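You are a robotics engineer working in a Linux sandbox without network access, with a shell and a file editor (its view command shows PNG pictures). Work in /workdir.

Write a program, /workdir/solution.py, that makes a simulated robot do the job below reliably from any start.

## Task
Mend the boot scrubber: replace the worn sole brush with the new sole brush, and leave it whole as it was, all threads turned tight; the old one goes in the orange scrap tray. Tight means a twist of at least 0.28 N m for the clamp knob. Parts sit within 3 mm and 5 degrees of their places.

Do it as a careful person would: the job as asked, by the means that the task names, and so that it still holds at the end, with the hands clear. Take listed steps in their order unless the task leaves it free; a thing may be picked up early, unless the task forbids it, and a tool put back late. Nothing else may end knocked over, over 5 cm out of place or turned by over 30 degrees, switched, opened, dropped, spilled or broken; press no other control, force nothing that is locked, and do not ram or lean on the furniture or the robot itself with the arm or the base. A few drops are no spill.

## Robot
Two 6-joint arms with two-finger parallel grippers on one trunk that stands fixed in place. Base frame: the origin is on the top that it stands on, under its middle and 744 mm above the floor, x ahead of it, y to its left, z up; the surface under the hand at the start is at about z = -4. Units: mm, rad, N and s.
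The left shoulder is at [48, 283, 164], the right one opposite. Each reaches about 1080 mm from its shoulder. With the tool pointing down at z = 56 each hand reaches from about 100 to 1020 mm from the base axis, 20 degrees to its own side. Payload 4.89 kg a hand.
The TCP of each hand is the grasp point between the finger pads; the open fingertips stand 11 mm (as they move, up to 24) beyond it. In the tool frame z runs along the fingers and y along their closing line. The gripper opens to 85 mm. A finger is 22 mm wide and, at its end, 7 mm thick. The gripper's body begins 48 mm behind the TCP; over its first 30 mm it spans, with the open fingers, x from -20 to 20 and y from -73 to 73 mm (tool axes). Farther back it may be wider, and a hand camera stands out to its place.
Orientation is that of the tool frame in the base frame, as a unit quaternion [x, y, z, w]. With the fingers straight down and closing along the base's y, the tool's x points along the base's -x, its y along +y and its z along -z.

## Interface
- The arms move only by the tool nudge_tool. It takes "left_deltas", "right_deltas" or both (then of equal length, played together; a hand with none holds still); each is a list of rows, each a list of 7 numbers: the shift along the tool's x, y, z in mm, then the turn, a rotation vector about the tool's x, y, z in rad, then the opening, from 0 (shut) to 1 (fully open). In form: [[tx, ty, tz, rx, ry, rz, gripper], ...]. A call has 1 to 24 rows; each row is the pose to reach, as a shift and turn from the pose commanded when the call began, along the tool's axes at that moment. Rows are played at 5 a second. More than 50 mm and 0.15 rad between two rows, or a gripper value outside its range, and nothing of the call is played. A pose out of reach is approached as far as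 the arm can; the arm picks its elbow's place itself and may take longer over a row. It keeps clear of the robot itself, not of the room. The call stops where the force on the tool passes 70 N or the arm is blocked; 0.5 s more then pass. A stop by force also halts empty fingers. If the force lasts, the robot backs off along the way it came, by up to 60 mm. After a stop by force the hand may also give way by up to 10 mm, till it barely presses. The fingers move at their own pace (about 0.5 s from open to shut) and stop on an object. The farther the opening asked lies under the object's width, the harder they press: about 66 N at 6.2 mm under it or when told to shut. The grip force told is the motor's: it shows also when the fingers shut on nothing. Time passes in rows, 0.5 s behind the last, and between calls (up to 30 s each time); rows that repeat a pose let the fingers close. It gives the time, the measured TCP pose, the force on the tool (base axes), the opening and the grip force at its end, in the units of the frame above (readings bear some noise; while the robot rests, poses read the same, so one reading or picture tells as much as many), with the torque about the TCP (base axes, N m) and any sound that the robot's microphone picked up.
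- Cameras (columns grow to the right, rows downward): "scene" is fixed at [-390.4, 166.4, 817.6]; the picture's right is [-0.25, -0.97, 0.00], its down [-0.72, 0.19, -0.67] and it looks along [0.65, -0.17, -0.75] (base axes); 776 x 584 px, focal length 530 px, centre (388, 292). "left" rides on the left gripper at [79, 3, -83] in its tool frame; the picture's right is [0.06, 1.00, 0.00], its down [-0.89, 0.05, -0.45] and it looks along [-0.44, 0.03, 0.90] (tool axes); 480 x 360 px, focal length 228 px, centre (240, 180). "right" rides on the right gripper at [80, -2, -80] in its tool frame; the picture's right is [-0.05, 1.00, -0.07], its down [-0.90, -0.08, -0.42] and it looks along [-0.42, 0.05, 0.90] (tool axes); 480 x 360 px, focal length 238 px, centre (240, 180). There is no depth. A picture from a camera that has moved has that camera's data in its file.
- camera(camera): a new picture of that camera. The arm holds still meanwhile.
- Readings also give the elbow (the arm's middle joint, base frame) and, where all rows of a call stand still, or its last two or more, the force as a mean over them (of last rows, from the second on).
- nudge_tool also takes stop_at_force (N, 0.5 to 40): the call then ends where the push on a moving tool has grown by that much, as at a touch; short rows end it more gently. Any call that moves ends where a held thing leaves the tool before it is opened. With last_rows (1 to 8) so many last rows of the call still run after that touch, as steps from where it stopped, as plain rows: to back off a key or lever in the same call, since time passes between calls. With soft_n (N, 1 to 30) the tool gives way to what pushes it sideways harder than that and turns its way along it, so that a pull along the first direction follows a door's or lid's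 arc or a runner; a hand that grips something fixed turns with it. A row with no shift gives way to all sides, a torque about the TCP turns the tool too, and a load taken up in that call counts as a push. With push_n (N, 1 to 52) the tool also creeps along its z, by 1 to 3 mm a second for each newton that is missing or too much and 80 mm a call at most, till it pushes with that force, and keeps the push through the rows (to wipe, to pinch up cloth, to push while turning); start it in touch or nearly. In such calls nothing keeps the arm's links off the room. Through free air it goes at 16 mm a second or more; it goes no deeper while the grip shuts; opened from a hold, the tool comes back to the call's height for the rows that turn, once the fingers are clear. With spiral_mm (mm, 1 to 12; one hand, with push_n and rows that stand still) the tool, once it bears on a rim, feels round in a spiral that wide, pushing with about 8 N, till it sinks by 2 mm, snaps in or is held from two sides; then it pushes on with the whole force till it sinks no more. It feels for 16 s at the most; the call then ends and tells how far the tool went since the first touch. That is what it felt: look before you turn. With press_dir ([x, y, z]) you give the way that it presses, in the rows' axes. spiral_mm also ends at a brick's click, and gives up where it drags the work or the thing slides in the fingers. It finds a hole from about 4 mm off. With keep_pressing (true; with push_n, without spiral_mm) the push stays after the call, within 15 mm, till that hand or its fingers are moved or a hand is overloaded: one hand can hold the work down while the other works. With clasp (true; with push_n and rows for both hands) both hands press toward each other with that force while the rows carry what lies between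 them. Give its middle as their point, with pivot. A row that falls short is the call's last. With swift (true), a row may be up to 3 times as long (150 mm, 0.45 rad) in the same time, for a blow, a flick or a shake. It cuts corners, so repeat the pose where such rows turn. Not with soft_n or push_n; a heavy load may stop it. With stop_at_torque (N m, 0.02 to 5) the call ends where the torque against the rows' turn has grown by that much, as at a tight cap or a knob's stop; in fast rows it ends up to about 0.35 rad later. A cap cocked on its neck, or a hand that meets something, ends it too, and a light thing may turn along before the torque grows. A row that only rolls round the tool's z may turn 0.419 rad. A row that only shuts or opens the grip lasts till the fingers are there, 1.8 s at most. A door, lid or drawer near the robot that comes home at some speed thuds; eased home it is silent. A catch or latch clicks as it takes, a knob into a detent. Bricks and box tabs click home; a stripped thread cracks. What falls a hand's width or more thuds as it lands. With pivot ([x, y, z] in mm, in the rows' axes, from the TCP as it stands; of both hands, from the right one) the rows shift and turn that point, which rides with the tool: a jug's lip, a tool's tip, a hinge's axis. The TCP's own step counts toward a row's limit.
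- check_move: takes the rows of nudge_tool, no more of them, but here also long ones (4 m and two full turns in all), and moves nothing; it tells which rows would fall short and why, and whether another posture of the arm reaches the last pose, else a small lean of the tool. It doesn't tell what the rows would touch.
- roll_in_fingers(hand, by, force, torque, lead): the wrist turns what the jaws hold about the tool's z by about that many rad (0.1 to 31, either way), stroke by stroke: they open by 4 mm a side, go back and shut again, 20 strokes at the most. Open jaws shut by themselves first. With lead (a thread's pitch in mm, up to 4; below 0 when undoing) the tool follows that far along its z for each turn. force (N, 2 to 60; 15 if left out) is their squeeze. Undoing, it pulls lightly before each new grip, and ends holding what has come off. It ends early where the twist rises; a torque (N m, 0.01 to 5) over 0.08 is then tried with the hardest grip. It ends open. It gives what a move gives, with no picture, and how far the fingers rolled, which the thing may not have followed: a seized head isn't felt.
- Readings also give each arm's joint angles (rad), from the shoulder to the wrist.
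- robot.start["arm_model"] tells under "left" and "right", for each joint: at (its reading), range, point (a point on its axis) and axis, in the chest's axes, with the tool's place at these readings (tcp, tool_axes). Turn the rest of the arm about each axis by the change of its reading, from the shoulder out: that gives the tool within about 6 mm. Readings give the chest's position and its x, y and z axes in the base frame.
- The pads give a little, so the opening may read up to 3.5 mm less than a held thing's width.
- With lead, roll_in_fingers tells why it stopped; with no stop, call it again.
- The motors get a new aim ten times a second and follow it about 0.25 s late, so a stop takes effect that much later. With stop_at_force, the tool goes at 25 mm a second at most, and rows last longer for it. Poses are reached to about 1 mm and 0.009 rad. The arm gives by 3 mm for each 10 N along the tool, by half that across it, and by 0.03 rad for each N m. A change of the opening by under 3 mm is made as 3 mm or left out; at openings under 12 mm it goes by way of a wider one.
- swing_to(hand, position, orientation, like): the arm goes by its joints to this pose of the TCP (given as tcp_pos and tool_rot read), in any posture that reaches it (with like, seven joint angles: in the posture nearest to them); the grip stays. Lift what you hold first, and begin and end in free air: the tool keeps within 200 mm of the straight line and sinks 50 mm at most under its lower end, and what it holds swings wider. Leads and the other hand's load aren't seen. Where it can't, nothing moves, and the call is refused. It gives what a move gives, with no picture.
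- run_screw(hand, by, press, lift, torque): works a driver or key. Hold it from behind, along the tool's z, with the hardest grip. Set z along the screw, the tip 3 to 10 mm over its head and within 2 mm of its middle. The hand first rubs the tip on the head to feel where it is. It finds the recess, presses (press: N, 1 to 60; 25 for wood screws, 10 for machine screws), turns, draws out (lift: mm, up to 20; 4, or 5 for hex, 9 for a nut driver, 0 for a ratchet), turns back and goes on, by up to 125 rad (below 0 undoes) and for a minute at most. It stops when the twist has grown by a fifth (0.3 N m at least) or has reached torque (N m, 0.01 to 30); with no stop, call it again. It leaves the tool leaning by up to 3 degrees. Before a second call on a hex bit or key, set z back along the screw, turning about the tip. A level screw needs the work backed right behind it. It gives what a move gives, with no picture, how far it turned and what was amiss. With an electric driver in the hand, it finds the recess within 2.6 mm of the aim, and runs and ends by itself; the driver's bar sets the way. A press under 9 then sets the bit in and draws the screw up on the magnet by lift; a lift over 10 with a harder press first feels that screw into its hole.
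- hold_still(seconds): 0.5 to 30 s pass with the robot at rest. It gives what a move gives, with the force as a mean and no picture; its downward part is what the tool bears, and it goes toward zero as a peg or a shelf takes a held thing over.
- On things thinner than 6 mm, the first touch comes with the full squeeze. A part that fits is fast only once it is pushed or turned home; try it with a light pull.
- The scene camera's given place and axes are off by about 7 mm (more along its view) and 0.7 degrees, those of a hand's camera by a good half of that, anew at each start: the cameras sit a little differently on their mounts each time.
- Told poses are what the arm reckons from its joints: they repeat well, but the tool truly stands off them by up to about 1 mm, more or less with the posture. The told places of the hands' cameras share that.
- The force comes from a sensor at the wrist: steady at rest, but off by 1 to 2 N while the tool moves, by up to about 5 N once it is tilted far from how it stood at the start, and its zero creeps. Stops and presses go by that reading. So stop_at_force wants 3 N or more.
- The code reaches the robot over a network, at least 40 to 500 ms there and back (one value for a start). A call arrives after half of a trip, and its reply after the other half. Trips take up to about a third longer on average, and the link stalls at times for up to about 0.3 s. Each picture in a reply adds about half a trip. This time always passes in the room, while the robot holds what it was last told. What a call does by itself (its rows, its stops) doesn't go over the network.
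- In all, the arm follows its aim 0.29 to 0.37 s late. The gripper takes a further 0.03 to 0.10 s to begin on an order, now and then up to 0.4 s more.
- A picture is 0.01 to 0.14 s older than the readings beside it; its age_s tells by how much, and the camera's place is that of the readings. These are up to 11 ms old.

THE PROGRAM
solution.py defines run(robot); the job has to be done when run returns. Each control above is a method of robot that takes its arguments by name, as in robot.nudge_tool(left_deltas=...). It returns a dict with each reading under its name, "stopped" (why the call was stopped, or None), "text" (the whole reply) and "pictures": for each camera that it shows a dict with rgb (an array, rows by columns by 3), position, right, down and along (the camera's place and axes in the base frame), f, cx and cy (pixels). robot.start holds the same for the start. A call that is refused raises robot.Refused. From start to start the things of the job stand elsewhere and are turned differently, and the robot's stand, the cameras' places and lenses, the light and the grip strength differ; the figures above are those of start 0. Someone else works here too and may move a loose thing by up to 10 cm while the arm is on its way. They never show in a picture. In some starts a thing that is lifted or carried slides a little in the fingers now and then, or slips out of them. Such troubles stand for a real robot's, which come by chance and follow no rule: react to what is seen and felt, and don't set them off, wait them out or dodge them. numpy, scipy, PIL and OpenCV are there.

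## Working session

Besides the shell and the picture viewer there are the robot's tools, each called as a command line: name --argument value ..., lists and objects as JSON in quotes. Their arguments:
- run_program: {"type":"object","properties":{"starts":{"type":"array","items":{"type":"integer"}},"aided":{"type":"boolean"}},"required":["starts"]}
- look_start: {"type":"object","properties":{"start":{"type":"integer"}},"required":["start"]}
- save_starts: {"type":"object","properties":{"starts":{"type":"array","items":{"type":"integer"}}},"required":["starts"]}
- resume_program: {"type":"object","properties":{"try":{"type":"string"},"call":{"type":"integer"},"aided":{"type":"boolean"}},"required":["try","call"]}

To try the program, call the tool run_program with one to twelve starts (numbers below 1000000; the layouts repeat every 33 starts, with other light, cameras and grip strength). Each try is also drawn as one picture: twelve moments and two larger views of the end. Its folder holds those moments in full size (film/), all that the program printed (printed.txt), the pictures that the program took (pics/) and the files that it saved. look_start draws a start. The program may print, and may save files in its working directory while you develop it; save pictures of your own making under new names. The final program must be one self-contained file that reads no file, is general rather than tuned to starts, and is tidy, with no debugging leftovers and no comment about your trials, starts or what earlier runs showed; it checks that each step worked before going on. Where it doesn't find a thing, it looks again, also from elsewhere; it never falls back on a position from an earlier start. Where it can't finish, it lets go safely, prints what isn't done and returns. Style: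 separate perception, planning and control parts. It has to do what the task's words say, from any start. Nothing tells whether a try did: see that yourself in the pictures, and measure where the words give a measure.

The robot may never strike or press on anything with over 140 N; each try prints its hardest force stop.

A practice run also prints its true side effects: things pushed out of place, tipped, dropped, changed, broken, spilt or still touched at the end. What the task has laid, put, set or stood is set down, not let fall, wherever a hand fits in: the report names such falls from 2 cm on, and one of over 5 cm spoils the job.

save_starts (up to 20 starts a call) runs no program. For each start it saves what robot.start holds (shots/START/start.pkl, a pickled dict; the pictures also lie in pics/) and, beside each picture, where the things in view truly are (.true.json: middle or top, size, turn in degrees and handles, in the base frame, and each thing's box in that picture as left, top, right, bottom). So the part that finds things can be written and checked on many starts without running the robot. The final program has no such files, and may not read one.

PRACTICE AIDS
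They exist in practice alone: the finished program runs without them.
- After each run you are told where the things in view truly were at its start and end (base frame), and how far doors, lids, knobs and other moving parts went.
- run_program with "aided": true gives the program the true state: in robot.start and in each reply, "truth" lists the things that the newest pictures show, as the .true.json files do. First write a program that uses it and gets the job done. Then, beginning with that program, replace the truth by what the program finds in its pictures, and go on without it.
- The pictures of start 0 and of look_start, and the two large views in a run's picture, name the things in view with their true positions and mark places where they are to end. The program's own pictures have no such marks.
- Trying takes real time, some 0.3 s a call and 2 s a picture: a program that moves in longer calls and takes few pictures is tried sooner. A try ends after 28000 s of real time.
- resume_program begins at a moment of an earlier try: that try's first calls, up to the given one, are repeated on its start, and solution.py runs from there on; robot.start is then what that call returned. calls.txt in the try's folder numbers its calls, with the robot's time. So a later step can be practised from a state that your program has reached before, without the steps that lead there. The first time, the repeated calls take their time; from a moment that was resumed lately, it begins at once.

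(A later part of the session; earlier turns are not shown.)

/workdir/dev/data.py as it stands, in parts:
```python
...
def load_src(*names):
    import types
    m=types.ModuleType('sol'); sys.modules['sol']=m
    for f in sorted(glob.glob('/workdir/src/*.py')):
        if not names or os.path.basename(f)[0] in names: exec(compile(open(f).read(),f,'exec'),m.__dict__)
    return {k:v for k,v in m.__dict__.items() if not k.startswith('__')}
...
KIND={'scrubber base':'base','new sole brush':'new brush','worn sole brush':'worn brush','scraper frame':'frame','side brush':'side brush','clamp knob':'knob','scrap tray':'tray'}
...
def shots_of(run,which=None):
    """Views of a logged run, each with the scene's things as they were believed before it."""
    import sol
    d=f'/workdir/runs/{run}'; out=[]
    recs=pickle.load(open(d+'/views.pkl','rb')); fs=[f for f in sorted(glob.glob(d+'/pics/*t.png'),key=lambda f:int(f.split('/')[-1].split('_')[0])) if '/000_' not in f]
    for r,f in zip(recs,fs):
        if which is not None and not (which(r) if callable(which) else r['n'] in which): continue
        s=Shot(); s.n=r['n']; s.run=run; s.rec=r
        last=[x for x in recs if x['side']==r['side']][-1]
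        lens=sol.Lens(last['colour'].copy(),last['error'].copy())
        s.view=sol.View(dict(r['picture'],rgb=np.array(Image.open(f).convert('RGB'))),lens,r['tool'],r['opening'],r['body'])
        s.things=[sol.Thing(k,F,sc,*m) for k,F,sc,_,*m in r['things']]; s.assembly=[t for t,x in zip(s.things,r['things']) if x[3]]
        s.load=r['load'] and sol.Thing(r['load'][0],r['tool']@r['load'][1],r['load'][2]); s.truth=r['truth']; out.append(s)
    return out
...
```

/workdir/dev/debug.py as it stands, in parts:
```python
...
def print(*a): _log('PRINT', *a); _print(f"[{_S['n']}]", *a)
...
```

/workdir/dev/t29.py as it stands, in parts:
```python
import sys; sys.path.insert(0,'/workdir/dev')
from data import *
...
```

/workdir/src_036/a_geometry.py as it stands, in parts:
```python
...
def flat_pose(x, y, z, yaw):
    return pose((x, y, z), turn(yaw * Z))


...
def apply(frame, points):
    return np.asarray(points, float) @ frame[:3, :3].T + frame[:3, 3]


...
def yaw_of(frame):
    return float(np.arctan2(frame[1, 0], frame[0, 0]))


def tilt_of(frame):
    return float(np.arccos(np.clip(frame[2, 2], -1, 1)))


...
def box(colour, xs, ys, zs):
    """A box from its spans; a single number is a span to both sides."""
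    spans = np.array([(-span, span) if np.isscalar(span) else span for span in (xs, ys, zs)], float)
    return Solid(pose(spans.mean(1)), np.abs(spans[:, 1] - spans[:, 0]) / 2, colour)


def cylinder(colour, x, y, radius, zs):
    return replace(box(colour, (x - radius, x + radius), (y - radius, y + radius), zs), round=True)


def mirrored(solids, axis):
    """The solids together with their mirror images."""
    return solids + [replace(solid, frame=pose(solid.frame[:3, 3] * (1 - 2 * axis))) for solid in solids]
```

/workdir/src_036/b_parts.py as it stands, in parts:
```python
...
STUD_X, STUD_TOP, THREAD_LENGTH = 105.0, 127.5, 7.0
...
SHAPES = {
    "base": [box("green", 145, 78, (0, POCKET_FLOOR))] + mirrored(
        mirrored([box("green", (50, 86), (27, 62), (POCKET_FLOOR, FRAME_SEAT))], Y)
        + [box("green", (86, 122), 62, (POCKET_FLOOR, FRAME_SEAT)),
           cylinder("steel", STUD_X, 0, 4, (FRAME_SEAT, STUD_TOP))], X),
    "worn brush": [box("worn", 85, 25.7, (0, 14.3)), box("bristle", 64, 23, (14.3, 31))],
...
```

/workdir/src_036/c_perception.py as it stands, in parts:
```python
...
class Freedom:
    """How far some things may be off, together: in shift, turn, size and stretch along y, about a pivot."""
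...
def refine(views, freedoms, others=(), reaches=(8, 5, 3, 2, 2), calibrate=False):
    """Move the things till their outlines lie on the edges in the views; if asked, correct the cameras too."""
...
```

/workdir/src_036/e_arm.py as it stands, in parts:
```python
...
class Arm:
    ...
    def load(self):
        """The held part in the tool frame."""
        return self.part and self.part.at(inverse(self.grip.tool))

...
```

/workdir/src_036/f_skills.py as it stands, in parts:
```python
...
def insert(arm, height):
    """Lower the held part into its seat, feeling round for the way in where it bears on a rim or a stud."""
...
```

```bash
cd /workdir && cat > dev/t30.py <<'E'
"""Held-part tracking against truth for model variants."""
import sys; sys.path.insert(0,'/workdir/dev')
from data import *
globals().update(load_src()); import sol
np.set_printoptions(precision=1,suppress=True,linewidth=200)
runs=[r.split('/')[-1] for r in sorted(glob.glob('/workdir/runs/0[23][4689]_*')) if os.path.exists(r+'/views.pkl') and r.split('/')[-1][:3] in('028','029','034','036')]
kind=sys.argv[1]
S=[s for r in runs for s in shots_of(r,lambda x:x['load'] and x['load'][0]==kind)]
def truth(s):
    c=[x for x in s.truth if KIND.get(x['name'])==kind and 'centre' in x]
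    return c and min(c,key=lambda x:np.linalg.norm(x['centre']-s.load.middle))
S=[s for s in S if truth(s) and tilt_of(s.load.frame)<0.3]
def fit(s,mode):
    g=replace(s.load); v=s.view
    if mode=='none': return g
    if mode=='old': fr=Freedom([g],v.tool,(3,.5,4),(.01,.05,.01))
    else: fr=Freedom([g],flat_pose(*apply(v.tool,12*Z),yaw_of(v.tool)),(mode,.5,4),(.01,.05,.01))
    refine([v],[fr],s.things,(12,8,5,3,2)); return g
def stats(mode):
    E=[]
    for s in S:
        g=fit(s,mode); t=truth(s); E.append([*((g.middle-t['centre'])@flat_pose(0,0,0,yaw_of(g.frame if kind=='frame' else s.view.tool))[:3,:3]),np.degrees(tilt_of(g.frame))-t['tilt']])
    E=np.array(E); print('  ',mode,len(E),'med',np.median(E,0),'rms',np.sqrt((E**2).mean(0)),'p95',np.percentile(np.abs(E),95,axis=0),flush=True)
stats('none')
for low in (0,1.5,2.7) if kind=='frame' else (0,):
    SHAPES['frame']=[box("steel", 65, (-70.2, -67), (3, 34))] + mirrored([box("steel", 68, (24.6, 70.2), (low, 3))], Y) + mirrored(
        [box("steel", (68, 128), 70.2, (low, 3)), box("steel", (125, 128), 61, (3, 23)),cylinder("black", STUD_X, 0, 4.3, (-0.05, 3.05))], X)
    print(low)
    for mode in ('old',0.8,0.3): stats(mode)
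E
(timeout 570 python3 dev/t30.py frame > /tmp/a.txt 2>&1 & (timeout 280 python3 dev/t30.py "new brush"; timeout 280 python3 dev/t30.py "side brush") > /tmp/b.txt 2>&1; wait); cat /tmp/a.txt /tmp/b.txt
```

```text
   none 147 med [-0.1 -0.5  0.8  0. ] rms [1.1 0.8 1.9 1.6] p95 [2.2 1.5 3.5 1.7]
0
   old 147 med [-0.1 -0.2  2.   0.4] rms [1.  0.7 2.4 0.9] p95 [2.2 1.4 4.2 1.7]
   0.8 147 med [-0.1 -0.2  2.1  0.5] rms [0.9 0.8 2.6 0.9] p95 [1.5 1.4 4.4 1.7]
   0.3 147 med [-0.1 -0.4  2.4  0.5] rms [1.  0.8 2.8 0.9] p95 [2.  1.5 4.6 1.9]
1.5
   old 147 med [-0.1 -0.2  1.9  0.5] rms [0.9 0.7 2.1 0.9] p95 [1.5 1.3 3.  1.6]
   0.8 147 med [-0.1 -0.2  2.   0.5] rms [0.8 0.7 2.2 0.9] p95 [1.4 1.4 3.2 1.6]
   0.3 147 med [-0.1 -0.3  2.3  0.5] rms [0.9 0.8 2.5 0.9] p95 [2.1 1.5 3.9 1.5]
2.7
   old 147 med [-0.  -0.1  1.5  0.4] rms [0.6 0.7 1.7 1. ] p95 [1.2 1.2 2.5 2.1]
   0.8 147 med [-0.  -0.1  1.6  0.4] rms [0.7 0.7 1.8 1. ] p95 [1.3 1.2 2.7 2.3]
   0.3 147 med [-0.1 -0.2  1.8  0.5] rms [0.8 0.8 2.1 1. ] p95 [1.8 1.4 3.2 2.6]
   none 84 med [-0.1 -0.  -0.5  0.2] rms [1.1 0.4 2.3 2.8] p95 [2.1 0.7 5.5 3.7]
0
   old 84 med [-0.5 -0.1 -1.3  0.4] rms [1.1 0.4 1.6 0.9] p95 [1.7 0.8 3.  1.3]
   0.8 84 med [-0.4 -0.  -1.3  0.4] rms [1.  0.4 1.6 0.8] p95 [1.7 0.7 2.9 1.3]
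   0.3 84 med [-0.3 -0.1 -1.3  0.3] rms [1.  0.4 1.6 0.7] p95 [1.7 0.7 2.9 1.4]
   none 284 med [-0.5 -0.   0.5  0.2] rms [1.1 0.6 1.5 0.4] p95 [2.1 1.1 2.4 0.7]
```

```bash
cd /workdir && ls && wc -l src/*.py && cat dev/build.py && diff -r src src_036 && echo same
```

```text
dev
pics
runs
shots
solution.py
src
src_027
src_028
src_029
src_036
start0
view
   194 src/a_geometry.py
   107 src/b_parts.py
   284 src/c_perception.py
   148 src/c_search.py
   180 src/c_tracking.py
   132 src/d_kinematics.py
   349 src/d_planner.py
   135 src/e_arm.py
   124 src/f_skills.py
   314 src/g_job.py
  1967 total
"""python3 dev/build.py [final] [extra files]: join src/*.py into solution.py (with the logging unless 'final')."""
import glob, sys
text=''.join(open(f).read() for f in sorted(glob.glob('/workdir/src/*.py')))
if 'final' not in sys.argv: text+=open('/workdir/dev/debug.py').read()+''.join(open(f).read() for f in sys.argv[1:])
compile(text,'solution.py','exec'); open('/workdir/solution.py','w').write(text); print(text.count('\n'),'lines')
same
```

```bash
cd /workdir && cat src/f_skills.py
```

```text
LEAD = 1.25 / (2 * np.pi)
THREAD_ANGLE = 8 * 2 * np.pi
BITE, TIGHT = 0.15, 0.28


def squeeze(arm, grip):
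    """Shut the fingers and check that they hold what was meant."""
    arm.set_opening(0.0)
    if not grip.fits(arm.width):
        arm.set_opening(grip.opening)
        raise Trouble("the fingers did not close on the part")


def lower_onto(arm, height, force, slack):
    """Lower the tool to a height, slowly at the end and at most by the slack beyond; tell whether it met something."""
    above = arm.aim[2, 3] - height
    if above > 10 and arm.feel(8 - above, force + 2):
        return True
    return arm.feel(height - slack - arm.aim[2, 3], force, stride=2.0)


def insert(arm, height):
    """Lower the held part into its seat, feeling round for the way in where it bears on a rim or a stud."""
    handling = HANDLING[arm.part.kind]
    rim, force = height + handling.depth * arm.part.scale, handling.weight + 5
    for attempt in range(4):
        touched = attempt == 0 and lower_onto(arm, rim, force, 5) or lower_onto(arm, height, force, 8)
        level = arm.tool[2, 3]
        if touched and level < height + handling.slack:
            return
        if not touched or attempt == 3:
            break
        arm.play([arm.aim] * 2, push_n=force + 2, spiral_mm=6, press_dir=(arm.aim[:3, :3].T @ -Z).tolist())
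        if arm.tool[2, 3] > level - 2:
            break
    raise Trouble(f"the {arm.part.kind} did not go into its place")


class KnobTurner:
    """Turns a knob on its stud in strokes, and keeps the hand centred on it by the force that it feels.

    The grip is kept gentle, since a hard one shakes the scrubber so that it creeps along with the knob.
    """
    PULL, GENTLE_GRIP, FULL_SQUEEZE, OVERLOAD = 3.0, 23.0, 6.0, 3.0

    def __init__(self, arm, grip, yaws, free_force):
        self.arm, self.grip, self.yaws, self.free_force = arm, grip, yaws, free_force
        self.gentle, self.height, self.turned = grip.width - 4.5, arm.aim[2, 3], 0.0

    @property
    def yaw(self):
        return np.mean(self.yaws) + wrapped(yaw_of(self.arm.aim) + np.pi - np.mean(self.yaws))

    def regrip(self, yaw, squeeze=0.0):
        """Let go, roll to the yaw, take hold again (by the squeeze more than gently) and give way to any side force."""
        arm = self.arm
        back = [shifted(tool, (self.height - tool[2, 3]) * Z) for tool in [arm.aim] + arm.rolled(yaw - self.yaw)]
        reply = arm.play(back + back[-1:] * 4, [self.grip.release] * (len(back) + 1) + [self.gentle - squeeze] * 3)
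        if not self.grip.fits(arm.width):
            raise Trouble("the knob is not between the fingers")
        if not squeeze:
            self.gentle += np.clip((arm.reading("grip_force") - self.GENTLE_GRIP) / 25, -1.5, 1.5)
        push = (reply[f"{arm.side}_mean force"] - self.free_force) * (1, 1, 0)
        if np.linalg.norm(push) > 3.5:
            arm.play([shifted(arm.aim, np.clip(0.12 * push, -1.5, 1.5))])

    def stroke(self, tools, limit=OVERLOAD):
        """Turn the knob and follow its thread; tell whether a growing twist or a lost hold ended that early."""
        before = self.yaw
        stopped = bool(self.arm.play(tools, stop_at_torque=limit)["stopped"])
        self.height += LEAD * (self.yaw - before)
        self.turned += abs(self.yaw - before) + 0.2 * stopped
        return stopped

    def undo(self):
        """Break the knob loose, and turn it anticlockwise till it follows a light pull."""
        arm, (low, high) = self.arm, self.yaws
        while self.turned < 2 * THREAD_ANGLE:
            first = self.turned < 0.4
            angle, stride = (0.5, 0.25) if first else (high - low, Arm.ROLL)
            self.regrip(low, self.FULL_SQUEEZE * (first or self.turned > THREAD_ANGLE))
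            tools = arm.rolled(angle, LEAD * angle + self.PULL / 2, stride)
            if self.stroke(tools + [shifted(tools[-1], self.PULL / 2 * Z)] * 3):
                continue
            if self.free_force[2] - arm.reading("mean force")[2] < 3 and arm.reading("grip_force") > 10:
                if not arm.feel(4, 4, stride=2.0):
                    return
        raise Trouble("a knob does not come off its stud")

    def run_down(self, sink):
        """Take the knob deeper by the sink, turn it clockwise till it begins to bite, and tighten it."""
        arm, (low, high) = self.arm, self.yaws
        self.height -= sink
        while self.turned < 1.5 * THREAD_ANGLE:
            self.regrip(high)
            twist = self.stroke(arm.rolled(low - high, LEAD * (low - high), 0.3), BITE) and self.tighten()
            if twist > BITE:
                if self.turned < 0.3 * THREAD_ANGLE:
                    raise Trouble("a knob came tight before it was down")
                if twist > TIGHT:
                    return
                break
        raise Trouble("a knob does not come tight")

    def tighten(self):
        """Turn on in small steps till the twist is well over tight, gripping harder if the pads slip; return the twist."""
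        arm, (low, high) = self.arm, self.yaws
        torques, squeeze = np.zeros((2, 3)), 0.0
        for steps in (12, 6, 6, 6):
            holding = False
            for _ in range(steps):
                if not holding or self.yaw - low < 0.1:
                    self.regrip(min(high, self.yaw + 1.6), squeeze)
                holding = not self.stroke(arm.rolled(-0.07))
                torques = np.vstack([torques, arm.reading("torque")])
                if np.median(torques[-3:, 2]) > 2 * TIGHT:
                    return np.median(torques[-3:, 2])
            if np.median(torques[-5:, 2]) < BITE / 2:
                break
            shaking = np.median(np.linalg.norm(torques[-5:, :2], axis=1)) > 0.7
            squeeze += -0.7 if shaking else self.FULL_SQUEEZE / 3
        return np.median(torques[-5:, 2])
```

```bash
cd /workdir && cat src/g_job.py
```

```text
class Mender:
    """Does the job: takes the scrubber apart, swaps the sole brush and builds it up again."""
    SURVEY = (((330, 170, 390), 0.0), ((250, 230, 410), 0.45), ((300, 170, 490), 0.2), ((330, 240, 390), -0.25))
    ATTEMPTS = 9

    def __init__(self, robot):
        self.link = Link(robot)
        self.arms = [Arm(self.link, side) for side in SIDES]
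        self.scene = self.planner = None
        self.to_do = ["take the scrubber apart", "put the worn brush in the tray", "fit the new brush",
                      "put the scrubber together and tighten the knobs"]

    # Looking

    def look(self, arm):
        picture = self.link.call("camera", camera=arm.side)["pictures"][arm.side]
        body = np.concatenate([other.body()[:Kinematics.FOREARM if other is arm else None] for other in self.arms])
        return View(picture, arm.lens, arm.tool, arm.width, body + (0, 0, 0, 11))

    def look_at_load(self, arm):
        """Take a picture, and learn from it how the held part now hangs."""
        view = self.look(arm)
        arm.grip = replace(arm.grip, tool=inverse(self.scene.track_held(view, arm.carried).frame) @ arm.tool)
        return view

    def look_at(self, target, distance, arms=None, **options):
        """Take a free hand to where it sees the target, and a picture from there; None if there is no such place."""
        arms = [arm for arm in arms or self.arms if arm.load is None]
        for arm, tool, sight in self.planner.viewpoints(arms, target, distance, **options)[:4]:
            if self.go(arm, tool, FULL_OPENING, sight):
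                return self.look(arm)
        return None

    def overview(self):
        """Look from high up till the table, the leaflet and the scrubber are found."""
        move_together(self.link, self.arms, [shifted(arm.tool, max(400 - arm.tool[2, 3], 0) * Z) for arm in self.arms])
        views = []
        for left_over, (position, pitch) in zip(range(len(self.SURVEY))[::-1], self.SURVEY):
            move_together(self.link, self.arms, [pose(np.multiply(position, (1, arm.kinematics.sign, 1)), pointing_down(0, pitch))
                                                 for arm in self.arms])
            views += [self.look(arm) for arm in self.arms]
            try:
                if len(views) > len(self.arms):
                    return Scene(views, needs_leaflet=left_over > 0), views
            except Trouble as trouble:
                print(f"Looking again: {trouble}.")
        raise Trouble("the scrubber is nowhere to be seen")

    def survey(self):
        """Find the tray and the new brush as well, and calibrate both hand cameras on the scrubber."""
        scene, views = self.overview()
        self.scene, self.planner = scene, Planner(scene, self.arms)
        tray, brush = Thing("tray", np.eye(4)), Thing("new brush", np.eye(4))
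        scene.discover(views, tray)
        for arm, yaws in itertools.product(self.arms, ((1.2, 1.6, 2.0), (-1.2, -1.6, -2.0))):
            views += filter(None, [self.look_at(scene.base.middle, 240, [arm], yaws=yaws)])
        scene.refit_assembly(views[2:], calibrate=True)
        brush.scale = scene.base.scale
        for thing in (tray, brush):
            if not scene.discover(views, thing):
                self.find(thing, views)
        return tray, brush

    def look_around(self, spot):
        """Views of a spot from three sides."""
        views = (self.look_at(spot + 40 * Z, 270, yaws=side + np.array([0, -0.5, 0.5]), pitches=(-0.15, 0.2, 0.55))
                 for side in (0, 2.1, -2.1))
        return list(filter(None, views))

    def find(self, thing, views, spots=()):
        """Look closely for a thing at these spots, then where its colours show, then where no view has reached."""
        scene, views, examined, visited = self.scene, list(views), [], []
        scene.remove(thing)

        def first_new(candidates, done):
            return [spot for spot in candidates if all(np.linalg.norm(spot - other) > 80 for other in done)][:1]

        for _ in range(12):
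            likely = first_new([*spots, *scene.hints(views, thing)], examined)
            if likely:
                examined += likely
                close = self.look_around(likely[0])
                if close and scene.identify(close, thing, likely[0]):
                    return
                views += close
            else:
                hidden = first_new(scene.hiding_places(views), visited)
                if not hidden:
                    break
                visited += hidden
                views += filter(None, [self.look_at(hidden[0], 330)])
        raise Trouble(f"the {thing.kind} is nowhere to be seen")

    def find_again(self, thing):
        self.find(thing, [], [np.append(thing.middle[:2], self.scene.ground.height)])

    # Moving parts

    def go(self, arm, goal, opening, reserved):
        """Take a hand to the goal, with the other arm out of its way; tell whether there was a way."""
        journey = self.planner.journey(arm, goal, arm.width if arm.load else opening, reserved)
        if journey is not None:
            back, aside, onward = journey
            arm.travel(back, opening)
            self.planner.rival(arm).travel(aside)
            arm.travel(onward, opening)
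        return journey is not None

    def hover(self, arm, tool, height, opening):
        """Take a hand to this height above a pose."""
        goal = shifted(tool, height * (Z if arm.part else way_out(tool)))
        if not self.go(arm, goal, opening, self.planner.reserved(arm, tool, goal, arm.load)):
            raise Trouble(f"there is no free way for the {arm.side} arm")

    def reach_for(self, part, arm, grip):
        """Bring the open fingers round a part, looking at it on the way; return the force felt in free air."""
        scene, height = self.scene, HANDLING[part.kind].hover
        planned, tool = part.frame, part.frame @ grip.tool
        way = way_out(tool)
        wide = self.planner.clearance(arm, [shifted(tool, height * way)], FULL_OPENING).min() > 5
        self.hover(arm, tool, height, FULL_OPENING if wide else grip.opening)
        if not scene.track([self.look(arm)], part):
            raise Trouble(f"the {part.kind} is not where it was")
        part.frame, seen = part.like(planned), part.middle
        goal = shifted(tool, seen - part.at(planned).middle) if part.kind == "knob" else part.frame @ grip.tool
        if not coincide(goal, tool, 13):
            raise Trouble(f"the {part.kind} has been moved")
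        clear = ((part.points(1e3) - goal[:3, 3]) @ way).max() + 8 + fingertip_reach(grip.opening)
        arm.settle(shifted(goal, clear * way), grip.opening)
        free_force = arm.reading("force")
        if arm.move(goal, stride=5, stop_at_force=7):
            raise Trouble(f"the fingers met something on their way to the {part.kind}")
        if part not in scene.assembly and scene.track([self.look(arm)], part) and np.linalg.norm(part.middle - seen) > 8:
            raise Trouble(f"the {part.kind} has been moved")
        return free_force

    def take(self, part, arm, grip):
        """Grip a part and lift it clear; a knob on its stud is unscrewed first."""
        scene, handling = self.scene, HANDLING[part.kind]
        self.planner.missed.append(part.frame @ grip.tool)
        free_force = self.reach_for(part, arm, grip)
        if part in scene.assembly and part.kind == "knob":
            self.knob_turner(arm, grip, free_force).undo()
        squeeze(arm, grip)
        self.planner.missed.clear()
        scene.remove(part)
        arm.part, arm.grip = part, grip
        way = way_out(part.frame @ grip.tool, laden=True)
        freed, lifted = (shifted(arm.aim, rise * way) for rise in (handling.depth * part.scale + 4, handling.hover))
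        on_table = part.frame[2, 3] < scene.ground.height + 4 and tilt_of(part.frame) < 0.05
        if not on_table and arm.move(freed, stride=5, stop_at_force=handling.weight + 25):
            self.let_go(arm)
            raise Trouble(f"the {part.kind} sticks")
        arm.move(lifted)
        sag = arm.carried.bottom
        self.look_at_load(arm)
        sag -= arm.carried.bottom
        if sag > 2:
            arm.feel(sag, handling.weight + 25)

    def knob_turner(self, arm, grip, free_force):
        low, high = self.planner.roll_range(arm, arm.aim[:3, 3], grip.opening)
        if high - low < 0.5:
            raise Trouble("there is no room to turn the knob")
        return KnobTurner(arm, grip, (low, high), free_force)

    def line_up(self, arm, places, host):
        """Hold the part over one of its places, and see there how it hangs and where the host stands."""
        scene, part = self.scene, arm.part
        for _ in range(3):
            target = self.planner.delivery(arm, arm.aim, part, arm.grip, places(), scene.parts_of(host))
            if target is None:
                break
            self.hover(arm, target @ arm.grip.tool, HANDLING[part.kind].hover, 0.0)
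            view = self.look_at_load(arm)
            if host is None:
                return target
            before = host.frame
            if not scene.track([view], host, [arm.carried]) and host is not scene.base:
                scene.remove(host)
                raise Trouble(f"the {host.kind} is not where it was")
            if coincide(before, host.frame, 10):
                return host.frame @ inverse(before) @ target
        raise Trouble(f"the {part.kind} cannot be put down with this grip")

    def put(self, arm, places, host=None):
        """Bring the held part to one of its places and let go of it there."""
        scene, part, handling = self.scene, arm.part, HANDLING[arm.part.kind]
        mounting = host is scene.base
        target = self.line_up(arm, places, host)
        tool = target @ arm.grip.tool
        arm.settle(shifted(tool, (handling.depth * part.scale + 10 if mounting else 45) * Z))
        free_force = arm.reading("force")
        if mounting:
            insert(arm, tool[2, 3])
            offset = (arm.tool - tool)[:3, 3] * (1, 1, 0)
            if np.linalg.norm(offset) > 4:
                scene.set_assembly([shifted(other.frame, offset) for other in scene.assembly])
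                target = shifted(target, offset)
        elif not lower_onto(arm, tool[2, 3], handling.weight + 3, 10) or arm.tool[2, 3] > tool[2, 3] + handling.slack + 6:
            scene.ground.bare &= ~scene.ground.footprints([part.at(target)])
            raise Trouble(f"the {part.kind} found no proper footing")
        scene.add(part, target, mounting)
        arm.part = None
        if mounting and part.kind == "knob":
            grip = grips_of(part)[0]
            self.knob_turner(arm, grip, free_force).run_down((arm.grip.tool - grip.tool)[2, 3])
        arm.set_opening(arm.grip.release)
        arm.move(shifted(arm.aim, handling.hover * way_out(arm.aim)))
        if tilt_of(target) > 0.1 or not scene.track([self.look(arm)], part) or np.linalg.norm(part.middle - part.at(target).middle) > 15:
            raise Trouble(f"the {part.kind} has not stayed as it was put")

    def back_off(self):
        """After trouble: lift the hands out of the work, and set down what they hold."""
        for arm in self.arms:
            arm.aim = arm.tool
            way = Z if arm.part else way_out(arm.aim)
            rises = np.arange(0, min(self.scene.ground.height + 260 - arm.aim[2, 3], 140), 10)
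            rise = max((rise for rise in rises if arm.kinematics.solve(shifted(arm.aim, rise * way))[1]), default=0)
            if rise > 10 and arm.part is None:
                arm.set_opening(max(arm.opening, min(arm.width + 8, FULL_OPENING)))
            with suppress(OutOfReach):
                if rise > 10 and arm.move(shifted(arm.aim, rise * way), stride=5, stop_at_force=30):
                    raise Trouble(f"the {arm.side} hand is caught")
            if arm.part:
                self.put(arm, partial(self.planner.refuges, arm))

    def bring(self, part, places, host=None):
        """Move a part to one of its places, on the host or else on the table; try again after trouble."""
        scene, planner, troubled = self.scene, self.planner, False
        for _ in range(self.ATTEMPTS):
            try:
                if troubled:
                    self.back_off()
                    self.find_again(part)
                    if host and host not in scene.things:
                        self.find_again(host)
                    if host and scene.holds(host, part):
                        return
                troubled = False
                plan = planner.transfer(part, places(), scene.parts_of(host))
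                if plan:
                    self.take(part, plan.arm, plan.grip)
                    self.put(plan.arm, places, host)
                    return
                plan = planner.detour(part, places(), scene.parts_of(host))
                if plan is None:
                    raise Trouble(f"neither hand can take the {part.kind}")
                self.take(part, plan.arm, plan.grip)
                self.put(plan.arm, lambda: plan.targets)
            except Trouble as trouble:
                print(f"Trying again: {trouble}.")
                troubled = True
        raise Trouble(f"the {part.kind} could not be moved to its place")

    def park(self, part):
        origin = part.frame[:3, 3]
        self.bring(part, lambda: self.planner.parking(part, origin))

    def scrap(self, part, tray):
        self.bring(part, lambda: [tray.frame @ flat_pose(0, y, 4, yaw) for y in (0, -12, 12) for yaw in (-np.pi / 2, np.pi / 2)], tray)

    def mount(self, part):
        lift = THREAD_LENGTH * (part.kind == "knob")
        self.bring(part, lambda: part.at(shifted(self.scene.seat_of(part), lift * Z)).alike(), self.scene.base)

    def mend(self):
        tray, new = self.survey()
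        worn, *cover = self.scene.assembly[1:]
        new.seat = worn.seat
        self.planner.book_parking(cover)
        for part in reversed(cover):
            self.park(part)
            self.planner.booked.pop(part, None)
        self.to_do.pop(0)
        self.scrap(worn, tray)
        self.to_do.pop(0)
        self.mount(new)
        self.to_do.pop(0)
        for part in cover:
            self.mount(part)
        self.to_do.pop(0)

    def let_go(self, arm):
        """Lower the held part onto whatever is under it, and open the fingers."""
        arm.aim = arm.tool
        arm.feel(self.scene.ground.height - arm.aim[2, 3], HANDLING[arm.part.kind].weight + 3)
        arm.part = None
        arm.set_opening(arm.grip.release)

    def withdraw(self):
        """Set down whatever is held, and take the hands well clear."""
        for attempt in range(4 if self.planner else 0):
            try:
                for arm in self.arms:
                    if arm.part and attempt > 1:
                        self.let_go(arm)
                self.back_off()
                for arm in self.arms:
                    for rest, body in self.planner.rests(arm, self.planner.rival(arm).body()):
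                        if self.go(arm, rest, arm.opening, body):
                            break
                return
            except Trouble as trouble:
                print(f"While letting go: {trouble}.")


def run(robot):
    mender = Mender(robot)
    try:
        mender.mend()
    except Trouble as trouble:
        print(f"Stopped because {trouble}. Not done: {'; '.join(mender.to_do)}.")
    mender.withdraw()
```

```bash
cd /workdir && cat src/a_geometry.py src/b_parts.py
```

```text
"""Mend the boot scrubber: swap its worn sole brush for the new one.

The file has four parts: geometry (shapes of the parts), perception (what the
hand cameras show), planning (reach, clearance, grasps, parking) and control
(moves, skills and the job).  Units are mm, rad and N; poses are 4 x 4 matrices.
"""
import itertools
from contextlib import contextmanager, suppress
from dataclasses import dataclass, field, replace
from functools import cached_property, partial

import cv2
import numpy as np
from numpy.linalg import inv as inverse
from scipy import ndimage
from scipy.spatial.transform import Rotation

# =============================================================================
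# Geometry
# =============================================================================

SIDES = ("left", "right")
X, Y, Z = np.eye(3)
FULL_OPENING = 85.0


class Trouble(Exception):
    """A step did not work out."""


class OutOfReach(Trouble):
    """An arm stopped short of where it was sent, to keep clear of the robot itself."""


def pose(position=(0, 0, 0), rotation=None):
    result = np.eye(4)
    result[:3, 3] = position
    if rotation is not None:
        result[:3, :3] = rotation
    return result


def turn(vector):
    return Rotation.from_rotvec(vector).as_matrix()


def flat_pose(x, y, z, yaw):
    return pose((x, y, z), turn(yaw * Z))


def pointing_down(yaw, pitch=0.0):
    """Tool axes with the fingers down; a positive pitch brings the camera over them."""
    return turn(yaw * Z) @ np.diag([-1.0, 1.0, -1.0]) @ turn(pitch * Y)


def apply(frame, points):
    return np.asarray(points, float) @ frame[:3, :3].T + frame[:3, 3]


def shifted(frame, offset):
    return pose(frame[:3, 3] + offset, frame[:3, :3])


def yaw_of(frame):
    return float(np.arctan2(frame[1, 0], frame[0, 0]))


def tilt_of(frame):
    return float(np.arccos(np.clip(frame[2, 2], -1, 1)))


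def step_between(first, second):
    """Shift and rotation vector from one pose to another, in the first one's axes."""
    step = inverse(first) @ second
    return step[:3, 3], Rotation.from_matrix(step[:3, :3]).as_rotvec()


def gap_between(first, second):
    """Distance and angle between two poses."""
    return tuple(float(np.linalg.norm(part)) for part in step_between(first, second))


def coincide(first, second, tolerance=5.0):
    """Whether two poses put the points within 100 mm of them in about the same places."""
    return np.dot(gap_between(first, second), (1, 100)) < tolerance


def straight_line(first, second, stride, twist=0.13):
    """Evenly spaced poses after the first up to the second."""
    shift, spin = step_between(first, second)
    count = int(max(1, np.ceil(np.linalg.norm(shift) / stride), np.ceil(np.linalg.norm(spin) / twist)))
    return [first @ pose(shift * k / count, turn(spin * k / count)) for k in range(1, count + 1)]


def unit(vectors):
    return vectors / np.maximum(np.linalg.norm(vectors, axis=-1, keepdims=True), 1e-9)


def wrapped(angle, period=2 * np.pi):
    return (angle + period / 2) % period - period / 2


def grid(xs, ys, z):
    return np.stack(np.meshgrid(xs, ys, [float(z)], indexing="ij"), -1)[:, :, 0]


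def fingertip_reach(opening):
    """How far the fingertips stand beyond the TCP: they swing outward as they shut."""
    return np.sqrt(57.0 ** 2 - (opening / 2 - 6.2) ** 2) - 33.0


@dataclass
class Solid:
    """A box or, if round, a cylinder about its own z."""
    frame: np.ndarray
    half: np.ndarray
    colour: str = "table"
    round: bool = False

    def placed(self, frame, scale=1.0):
        return replace(self, frame=frame @ pose(self.frame[:3, 3] * scale, self.frame[:3, :3]), half=self.half * scale)

    def local(self, points):
        return (points - self.frame[:3, 3]) @ self.frame[:3, :3]

    def lattice(self, spacing):
        """Points spread over the surface."""
        axes = [np.linspace(-1, 1, int(np.ceil(2 * h / spacing)) + 1 + self.round) for h in self.half]
        points = np.stack(np.meshgrid(*axes), -1).reshape(-1, 3)
        points = points[np.abs(points).max(1) > 0.999]
        if self.round:
            points[:, :2] /= np.maximum(np.linalg.norm(points[:, :2], axis=1, keepdims=True), 1)
        return apply(self.frame, points * self.half)

    def distance(self, points):
        local = self.local(points)
        excess = np.abs(local) - self.half
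        if self.round:
            excess = np.stack([np.hypot(local[..., 0], local[..., 1]) - self.half[0], excess[..., 2]], -1)
        return np.linalg.norm(np.maximum(excess, 0), axis=-1) + np.minimum(excess.max(-1), 0)

    def entry(self, eye, rays):
        """How far along each ray from the eye the solid begins; infinite where the ray misses it."""
        origin, rays = self.local(eye), rays @ self.frame[:3, :3] + 1e-12
        low, high = (-self.half - origin) / rays, (self.half - origin) / rays
        enter, leave = np.minimum(low, high).max(-1), np.maximum(low, high).min(-1)
        if self.round:
            speed = (rays[..., :2] ** 2).sum(-1)
            middle = -(rays[..., :2] @ origin[:2]) / speed
            chord = np.sqrt(np.maximum(middle ** 2 - (origin[:2] @ origin[:2] - self.half[0] ** 2) / speed, 0))
            enter, leave = np.maximum(enter, middle - chord), np.minimum(leave, middle + chord)
        return np.where((enter < leave) & (enter > 0), enter, np.inf)

    def edges(self, eye, spacing):
        """Points along the edges and the outline as seen from the eye, and the way these run there."""
        points, ways = [], []

        def add_line(middle, axis):
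            count = max(1, round(2 * self.half[axis] / spacing))
            way = np.eye(3)[axis]
            points.append(middle + np.outer((np.arange(count) + 0.5) / count * 2 - 1, way * self.half[axis]))
            ways.append(np.tile(way, (count, 1)))

        if self.round:
            radius, (x, y, _) = self.half[0], self.local(eye)
            angles = np.linspace(0, 2 * np.pi, max(8, round(2 * np.pi * radius / spacing)), endpoint=False)
            ring = np.outer(np.cos(angles), X) + np.outer(np.sin(angles), Y)
            for sign in (-1, 1):
                points.append(radius * ring + sign * self.half[2] * Z)
                ways.append(np.cross(Z, ring))
                if np.hypot(x, y) > radius:
                    angle = np.arctan2(y, x) + sign * np.arccos(radius / np.hypot(x, y))
                    add_line(radius * (np.cos(angle) * X + np.sin(angle) * Y), 2)
        else:
            for axis, first, second in itertools.product(range(3), (-1, 1), (-1, 1)):
                add_line(np.roll([0, first, second], axis) * self.half, axis)
        return apply(self.frame, np.concatenate(points)), np.concatenate(ways) @ self.frame[:3, :3].T


def box(colour, xs, ys, zs):
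    """A box from its spans; a single number is a span to both sides."""
    spans = np.array([(-span, span) if np.isscalar(span) else span for span in (xs, ys, zs)], float)
    return Solid(pose(spans.mean(1)), np.abs(spans[:, 1] - spans[:, 0]) / 2, colour)


def cylinder(colour, x, y, radius, zs):
    return replace(box(colour, (x - radius, x + radius), (y - radius, y + radius), zs), round=True)


def mirrored(solids, axis):
    """The solids together with their mirror images."""
    return solids + [replace(solid, frame=pose(solid.frame[:3, 3] * (1 - 2 * axis))) for solid in solids]


def gripper_solids(opening):
    """The fingers, their links and the gripper's body, in the tool frame."""
    tip, half = fingertip_reach(opening), opening / 2
    return mirrored([box("black", 11, (half, half + 1), (tip - 39, tip - 2)),
                     box("robot", 11, (half + 1, half + 7.5), (tip - 39, tip - 3)),
                     box("robot", 7, (half + 7, half + 13.5), (tip - 45, tip - 5)),
                     box("robot", 19, (half - 1, half + 19), (-80, tip - 43)),
                     box("robot", 13, (half + 18, half / 2 + 51), (-95, tip - 52)),
                     box("robot", 33, (0, 42), (-140, -66))], Y)


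# The things at their nominal size, each with its origin at its foot.
STUD_X, STUD_TOP, THREAD_LENGTH = 105.0, 127.5, 7.0
POCKET_FLOOR, FRAME_SEAT, BLOCK_SEAT, KNOB_SEAT = 12.0, 26.5, 29.5, 109.5
SHAPES = {
    "base": [box("green", 145, 78, (0, POCKET_FLOOR))] + mirrored(
        mirrored([box("green", (50, 86), (27, 62), (POCKET_FLOOR, FRAME_SEAT))], Y)
        + [box("green", (86, 122), 62, (POCKET_FLOOR, FRAME_SEAT)),
           cylinder("steel", STUD_X, 0, 4, (FRAME_SEAT, STUD_TOP))], X),
    "worn brush": [box("worn", 85, 25.7, (0, 14.3)), box("bristle", 64, 23, (14.3, 31))],
    "new brush": [box("wood", 85, 26, (0, 14.3)), box("red", 61, 18.5, (14.3, 38))],
    "frame": [box("steel", 65, (-70.2, -67), (3, 34))] + mirrored([box("steel", 68, (24.6, 70.2), (0, 3))], Y) + mirrored(
        [box("steel", (68, 128), 70.2, (0, 3)), box("steel", (125, 128), 61, (3, 23)),
         cylinder("black", STUD_X, 0, 4.3, (-0.05, 3.05))], X),
    "side brush": [box("wood", 19, 60, (0, 80)), box("bristle", (19, 54.5), 53.5, (30, 62)),
                   cylinder("black", 0, 0, 4.2, (-0.05, 80.05))],
    "knob": [cylinder("grey", 0, 0, 16.4, (9, 24)), cylinder("brass", 0, 0, 12, (0, 9)),
             cylinder("black", 0, 0, 3.7, (-0.05, 24.05))]
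    + [cylinder("grey", 13.4 * np.cos(angle), 13.4 * np.sin(angle), 6, (9, 24)) for angle in np.arange(6) * np.pi / 3],
    "tray": [box("orange", 52, 111.5, (0, 4))]
    + mirrored([box("orange", (50, 55), 111, (26, 36)), box("orange", (50, 52), 111.5, (3, 26))], X)
    + mirrored([box("orange", 50, (109.5, 116), (26, 36)), box("orange", 52, (109.5, 111.5), (3, 26))], Y),
    "leaflet": [box("paper", 210, (0, 2), (0, 306)).placed(pose(rotation=turn(-np.pi / 6 * X))),
                box("paper", 210, (0, 193), (0, 2))],
    "mast": [cylinder("robot", 0, 0, 55, (-10, 45)), cylinder("robot", 0, 0, 44, (45, 86)),
             box("robot", (-132, 74), 27, (86, 105)),
             cylinder("robot", 0, 0, 27, (0, 900)).placed(pose((-4, 0, 104), turn(-0.24 * Y)))]
    + mirrored([box("robot", (-46, 166), (314, 526), (-14, -12))], Y),
    "fingers": gripper_solids(FULL_OPENING),
}
SYMMETRY = {"knob": 6, "worn brush": 2, "new brush": 2, "tray": 2}

# What sits where on the base, from the bottom up.
SEATS = [("worn brush", flat_pose(0, 0, POCKET_FLOOR, 0)), ("frame", flat_pose(0, 0, FRAME_SEAT, 0)),
         ("side brush", flat_pose(-STUD_X, 0, BLOCK_SEAT, 0)), ("side brush", flat_pose(STUD_X, 0, BLOCK_SEAT, np.pi)),
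         ("knob", flat_pose(-STUD_X, 0, KNOB_SEAT, 0)), ("knob", flat_pose(STUD_X, 0, KNOB_SEAT, 0))]
SHAPES["scrubber"] = SHAPES["base"][:1] + [solid.placed(seat) for kind, seat in SEATS for solid in SHAPES[kind]
                                           if solid.half[:2].max() > 15]


@dataclass(eq=False)
class Thing:
    kind: str
    frame: np.ndarray
    scale: float = 1.0
    seat: np.ndarray = None
    stretch: float = 0.0

    def solids(self):
        return [solid.placed(self.frame, self.scale * (1 + self.stretch * Y)) for solid in SHAPES[self.kind]]

    def gaps(self, spheres, enough=30.0):
        """The gap to each sphere; gaps that are wide enough are not worked out."""
        solids, gaps = self.solids(), np.full(spheres.shape[:-1], enough)
        radius = max(np.linalg.norm(solid.frame[:3, 3] - self.frame[:3, 3]) + np.linalg.norm(solid.half) for solid in solids)
        near = np.linalg.norm(spheres[..., :3] - self.frame[:3, 3], axis=-1) - spheres[..., 3] < radius + enough
        if near.any():
            gaps[near] = np.min([solid.distance(spheres[near][:, :3]) for solid in solids], 0) - spheres[near][:, 3]
        return np.minimum(gaps, enough)

    def points(self, spacing):
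        return np.concatenate([solid.lattice(spacing) for solid in self.solids()])

    def hull_points(self):
        return np.concatenate([solid.lattice(18) for solid in self.solids() if solid.half[:2].max() > 10])

    @property
    def middle(self):
        corners = self.at(np.eye(4)).points(1e3)
        return apply(self.frame, (corners.min(0) + corners.max(0)) / 2)

    @property
    def bottom(self):
        return self.points(1e3)[:, 2].min()

    def at(self, frame):
        return replace(self, frame=frame)

    def alike(self):
        """The poses in which the thing looks and fits as it does now."""
        count = SYMMETRY.get(self.kind, 1)
        return [self.frame @ flat_pose(0, 0, 0, 2 * np.pi * k / count) for k in range(count)]

    def like(self, frame):
        """Of those poses, the one that is turned most like this frame."""
        return min(self.alike(), key=lambda own: gap_between(own, frame)[1])

    def turned(self, yaw):
        """The thing turned about the vertical through its middle."""
        return self.at(flat_pose(*self.middle, yaw) @ shifted(self.frame, -self.middle))

    def laid(self, spot, rotation):
        """The thing with these axes, resting on the spot."""
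        loose = self.at(pose(rotation=rotation))
        return self.at(pose(spot - np.append(loose.middle[:2], loose.bottom), rotation))
```

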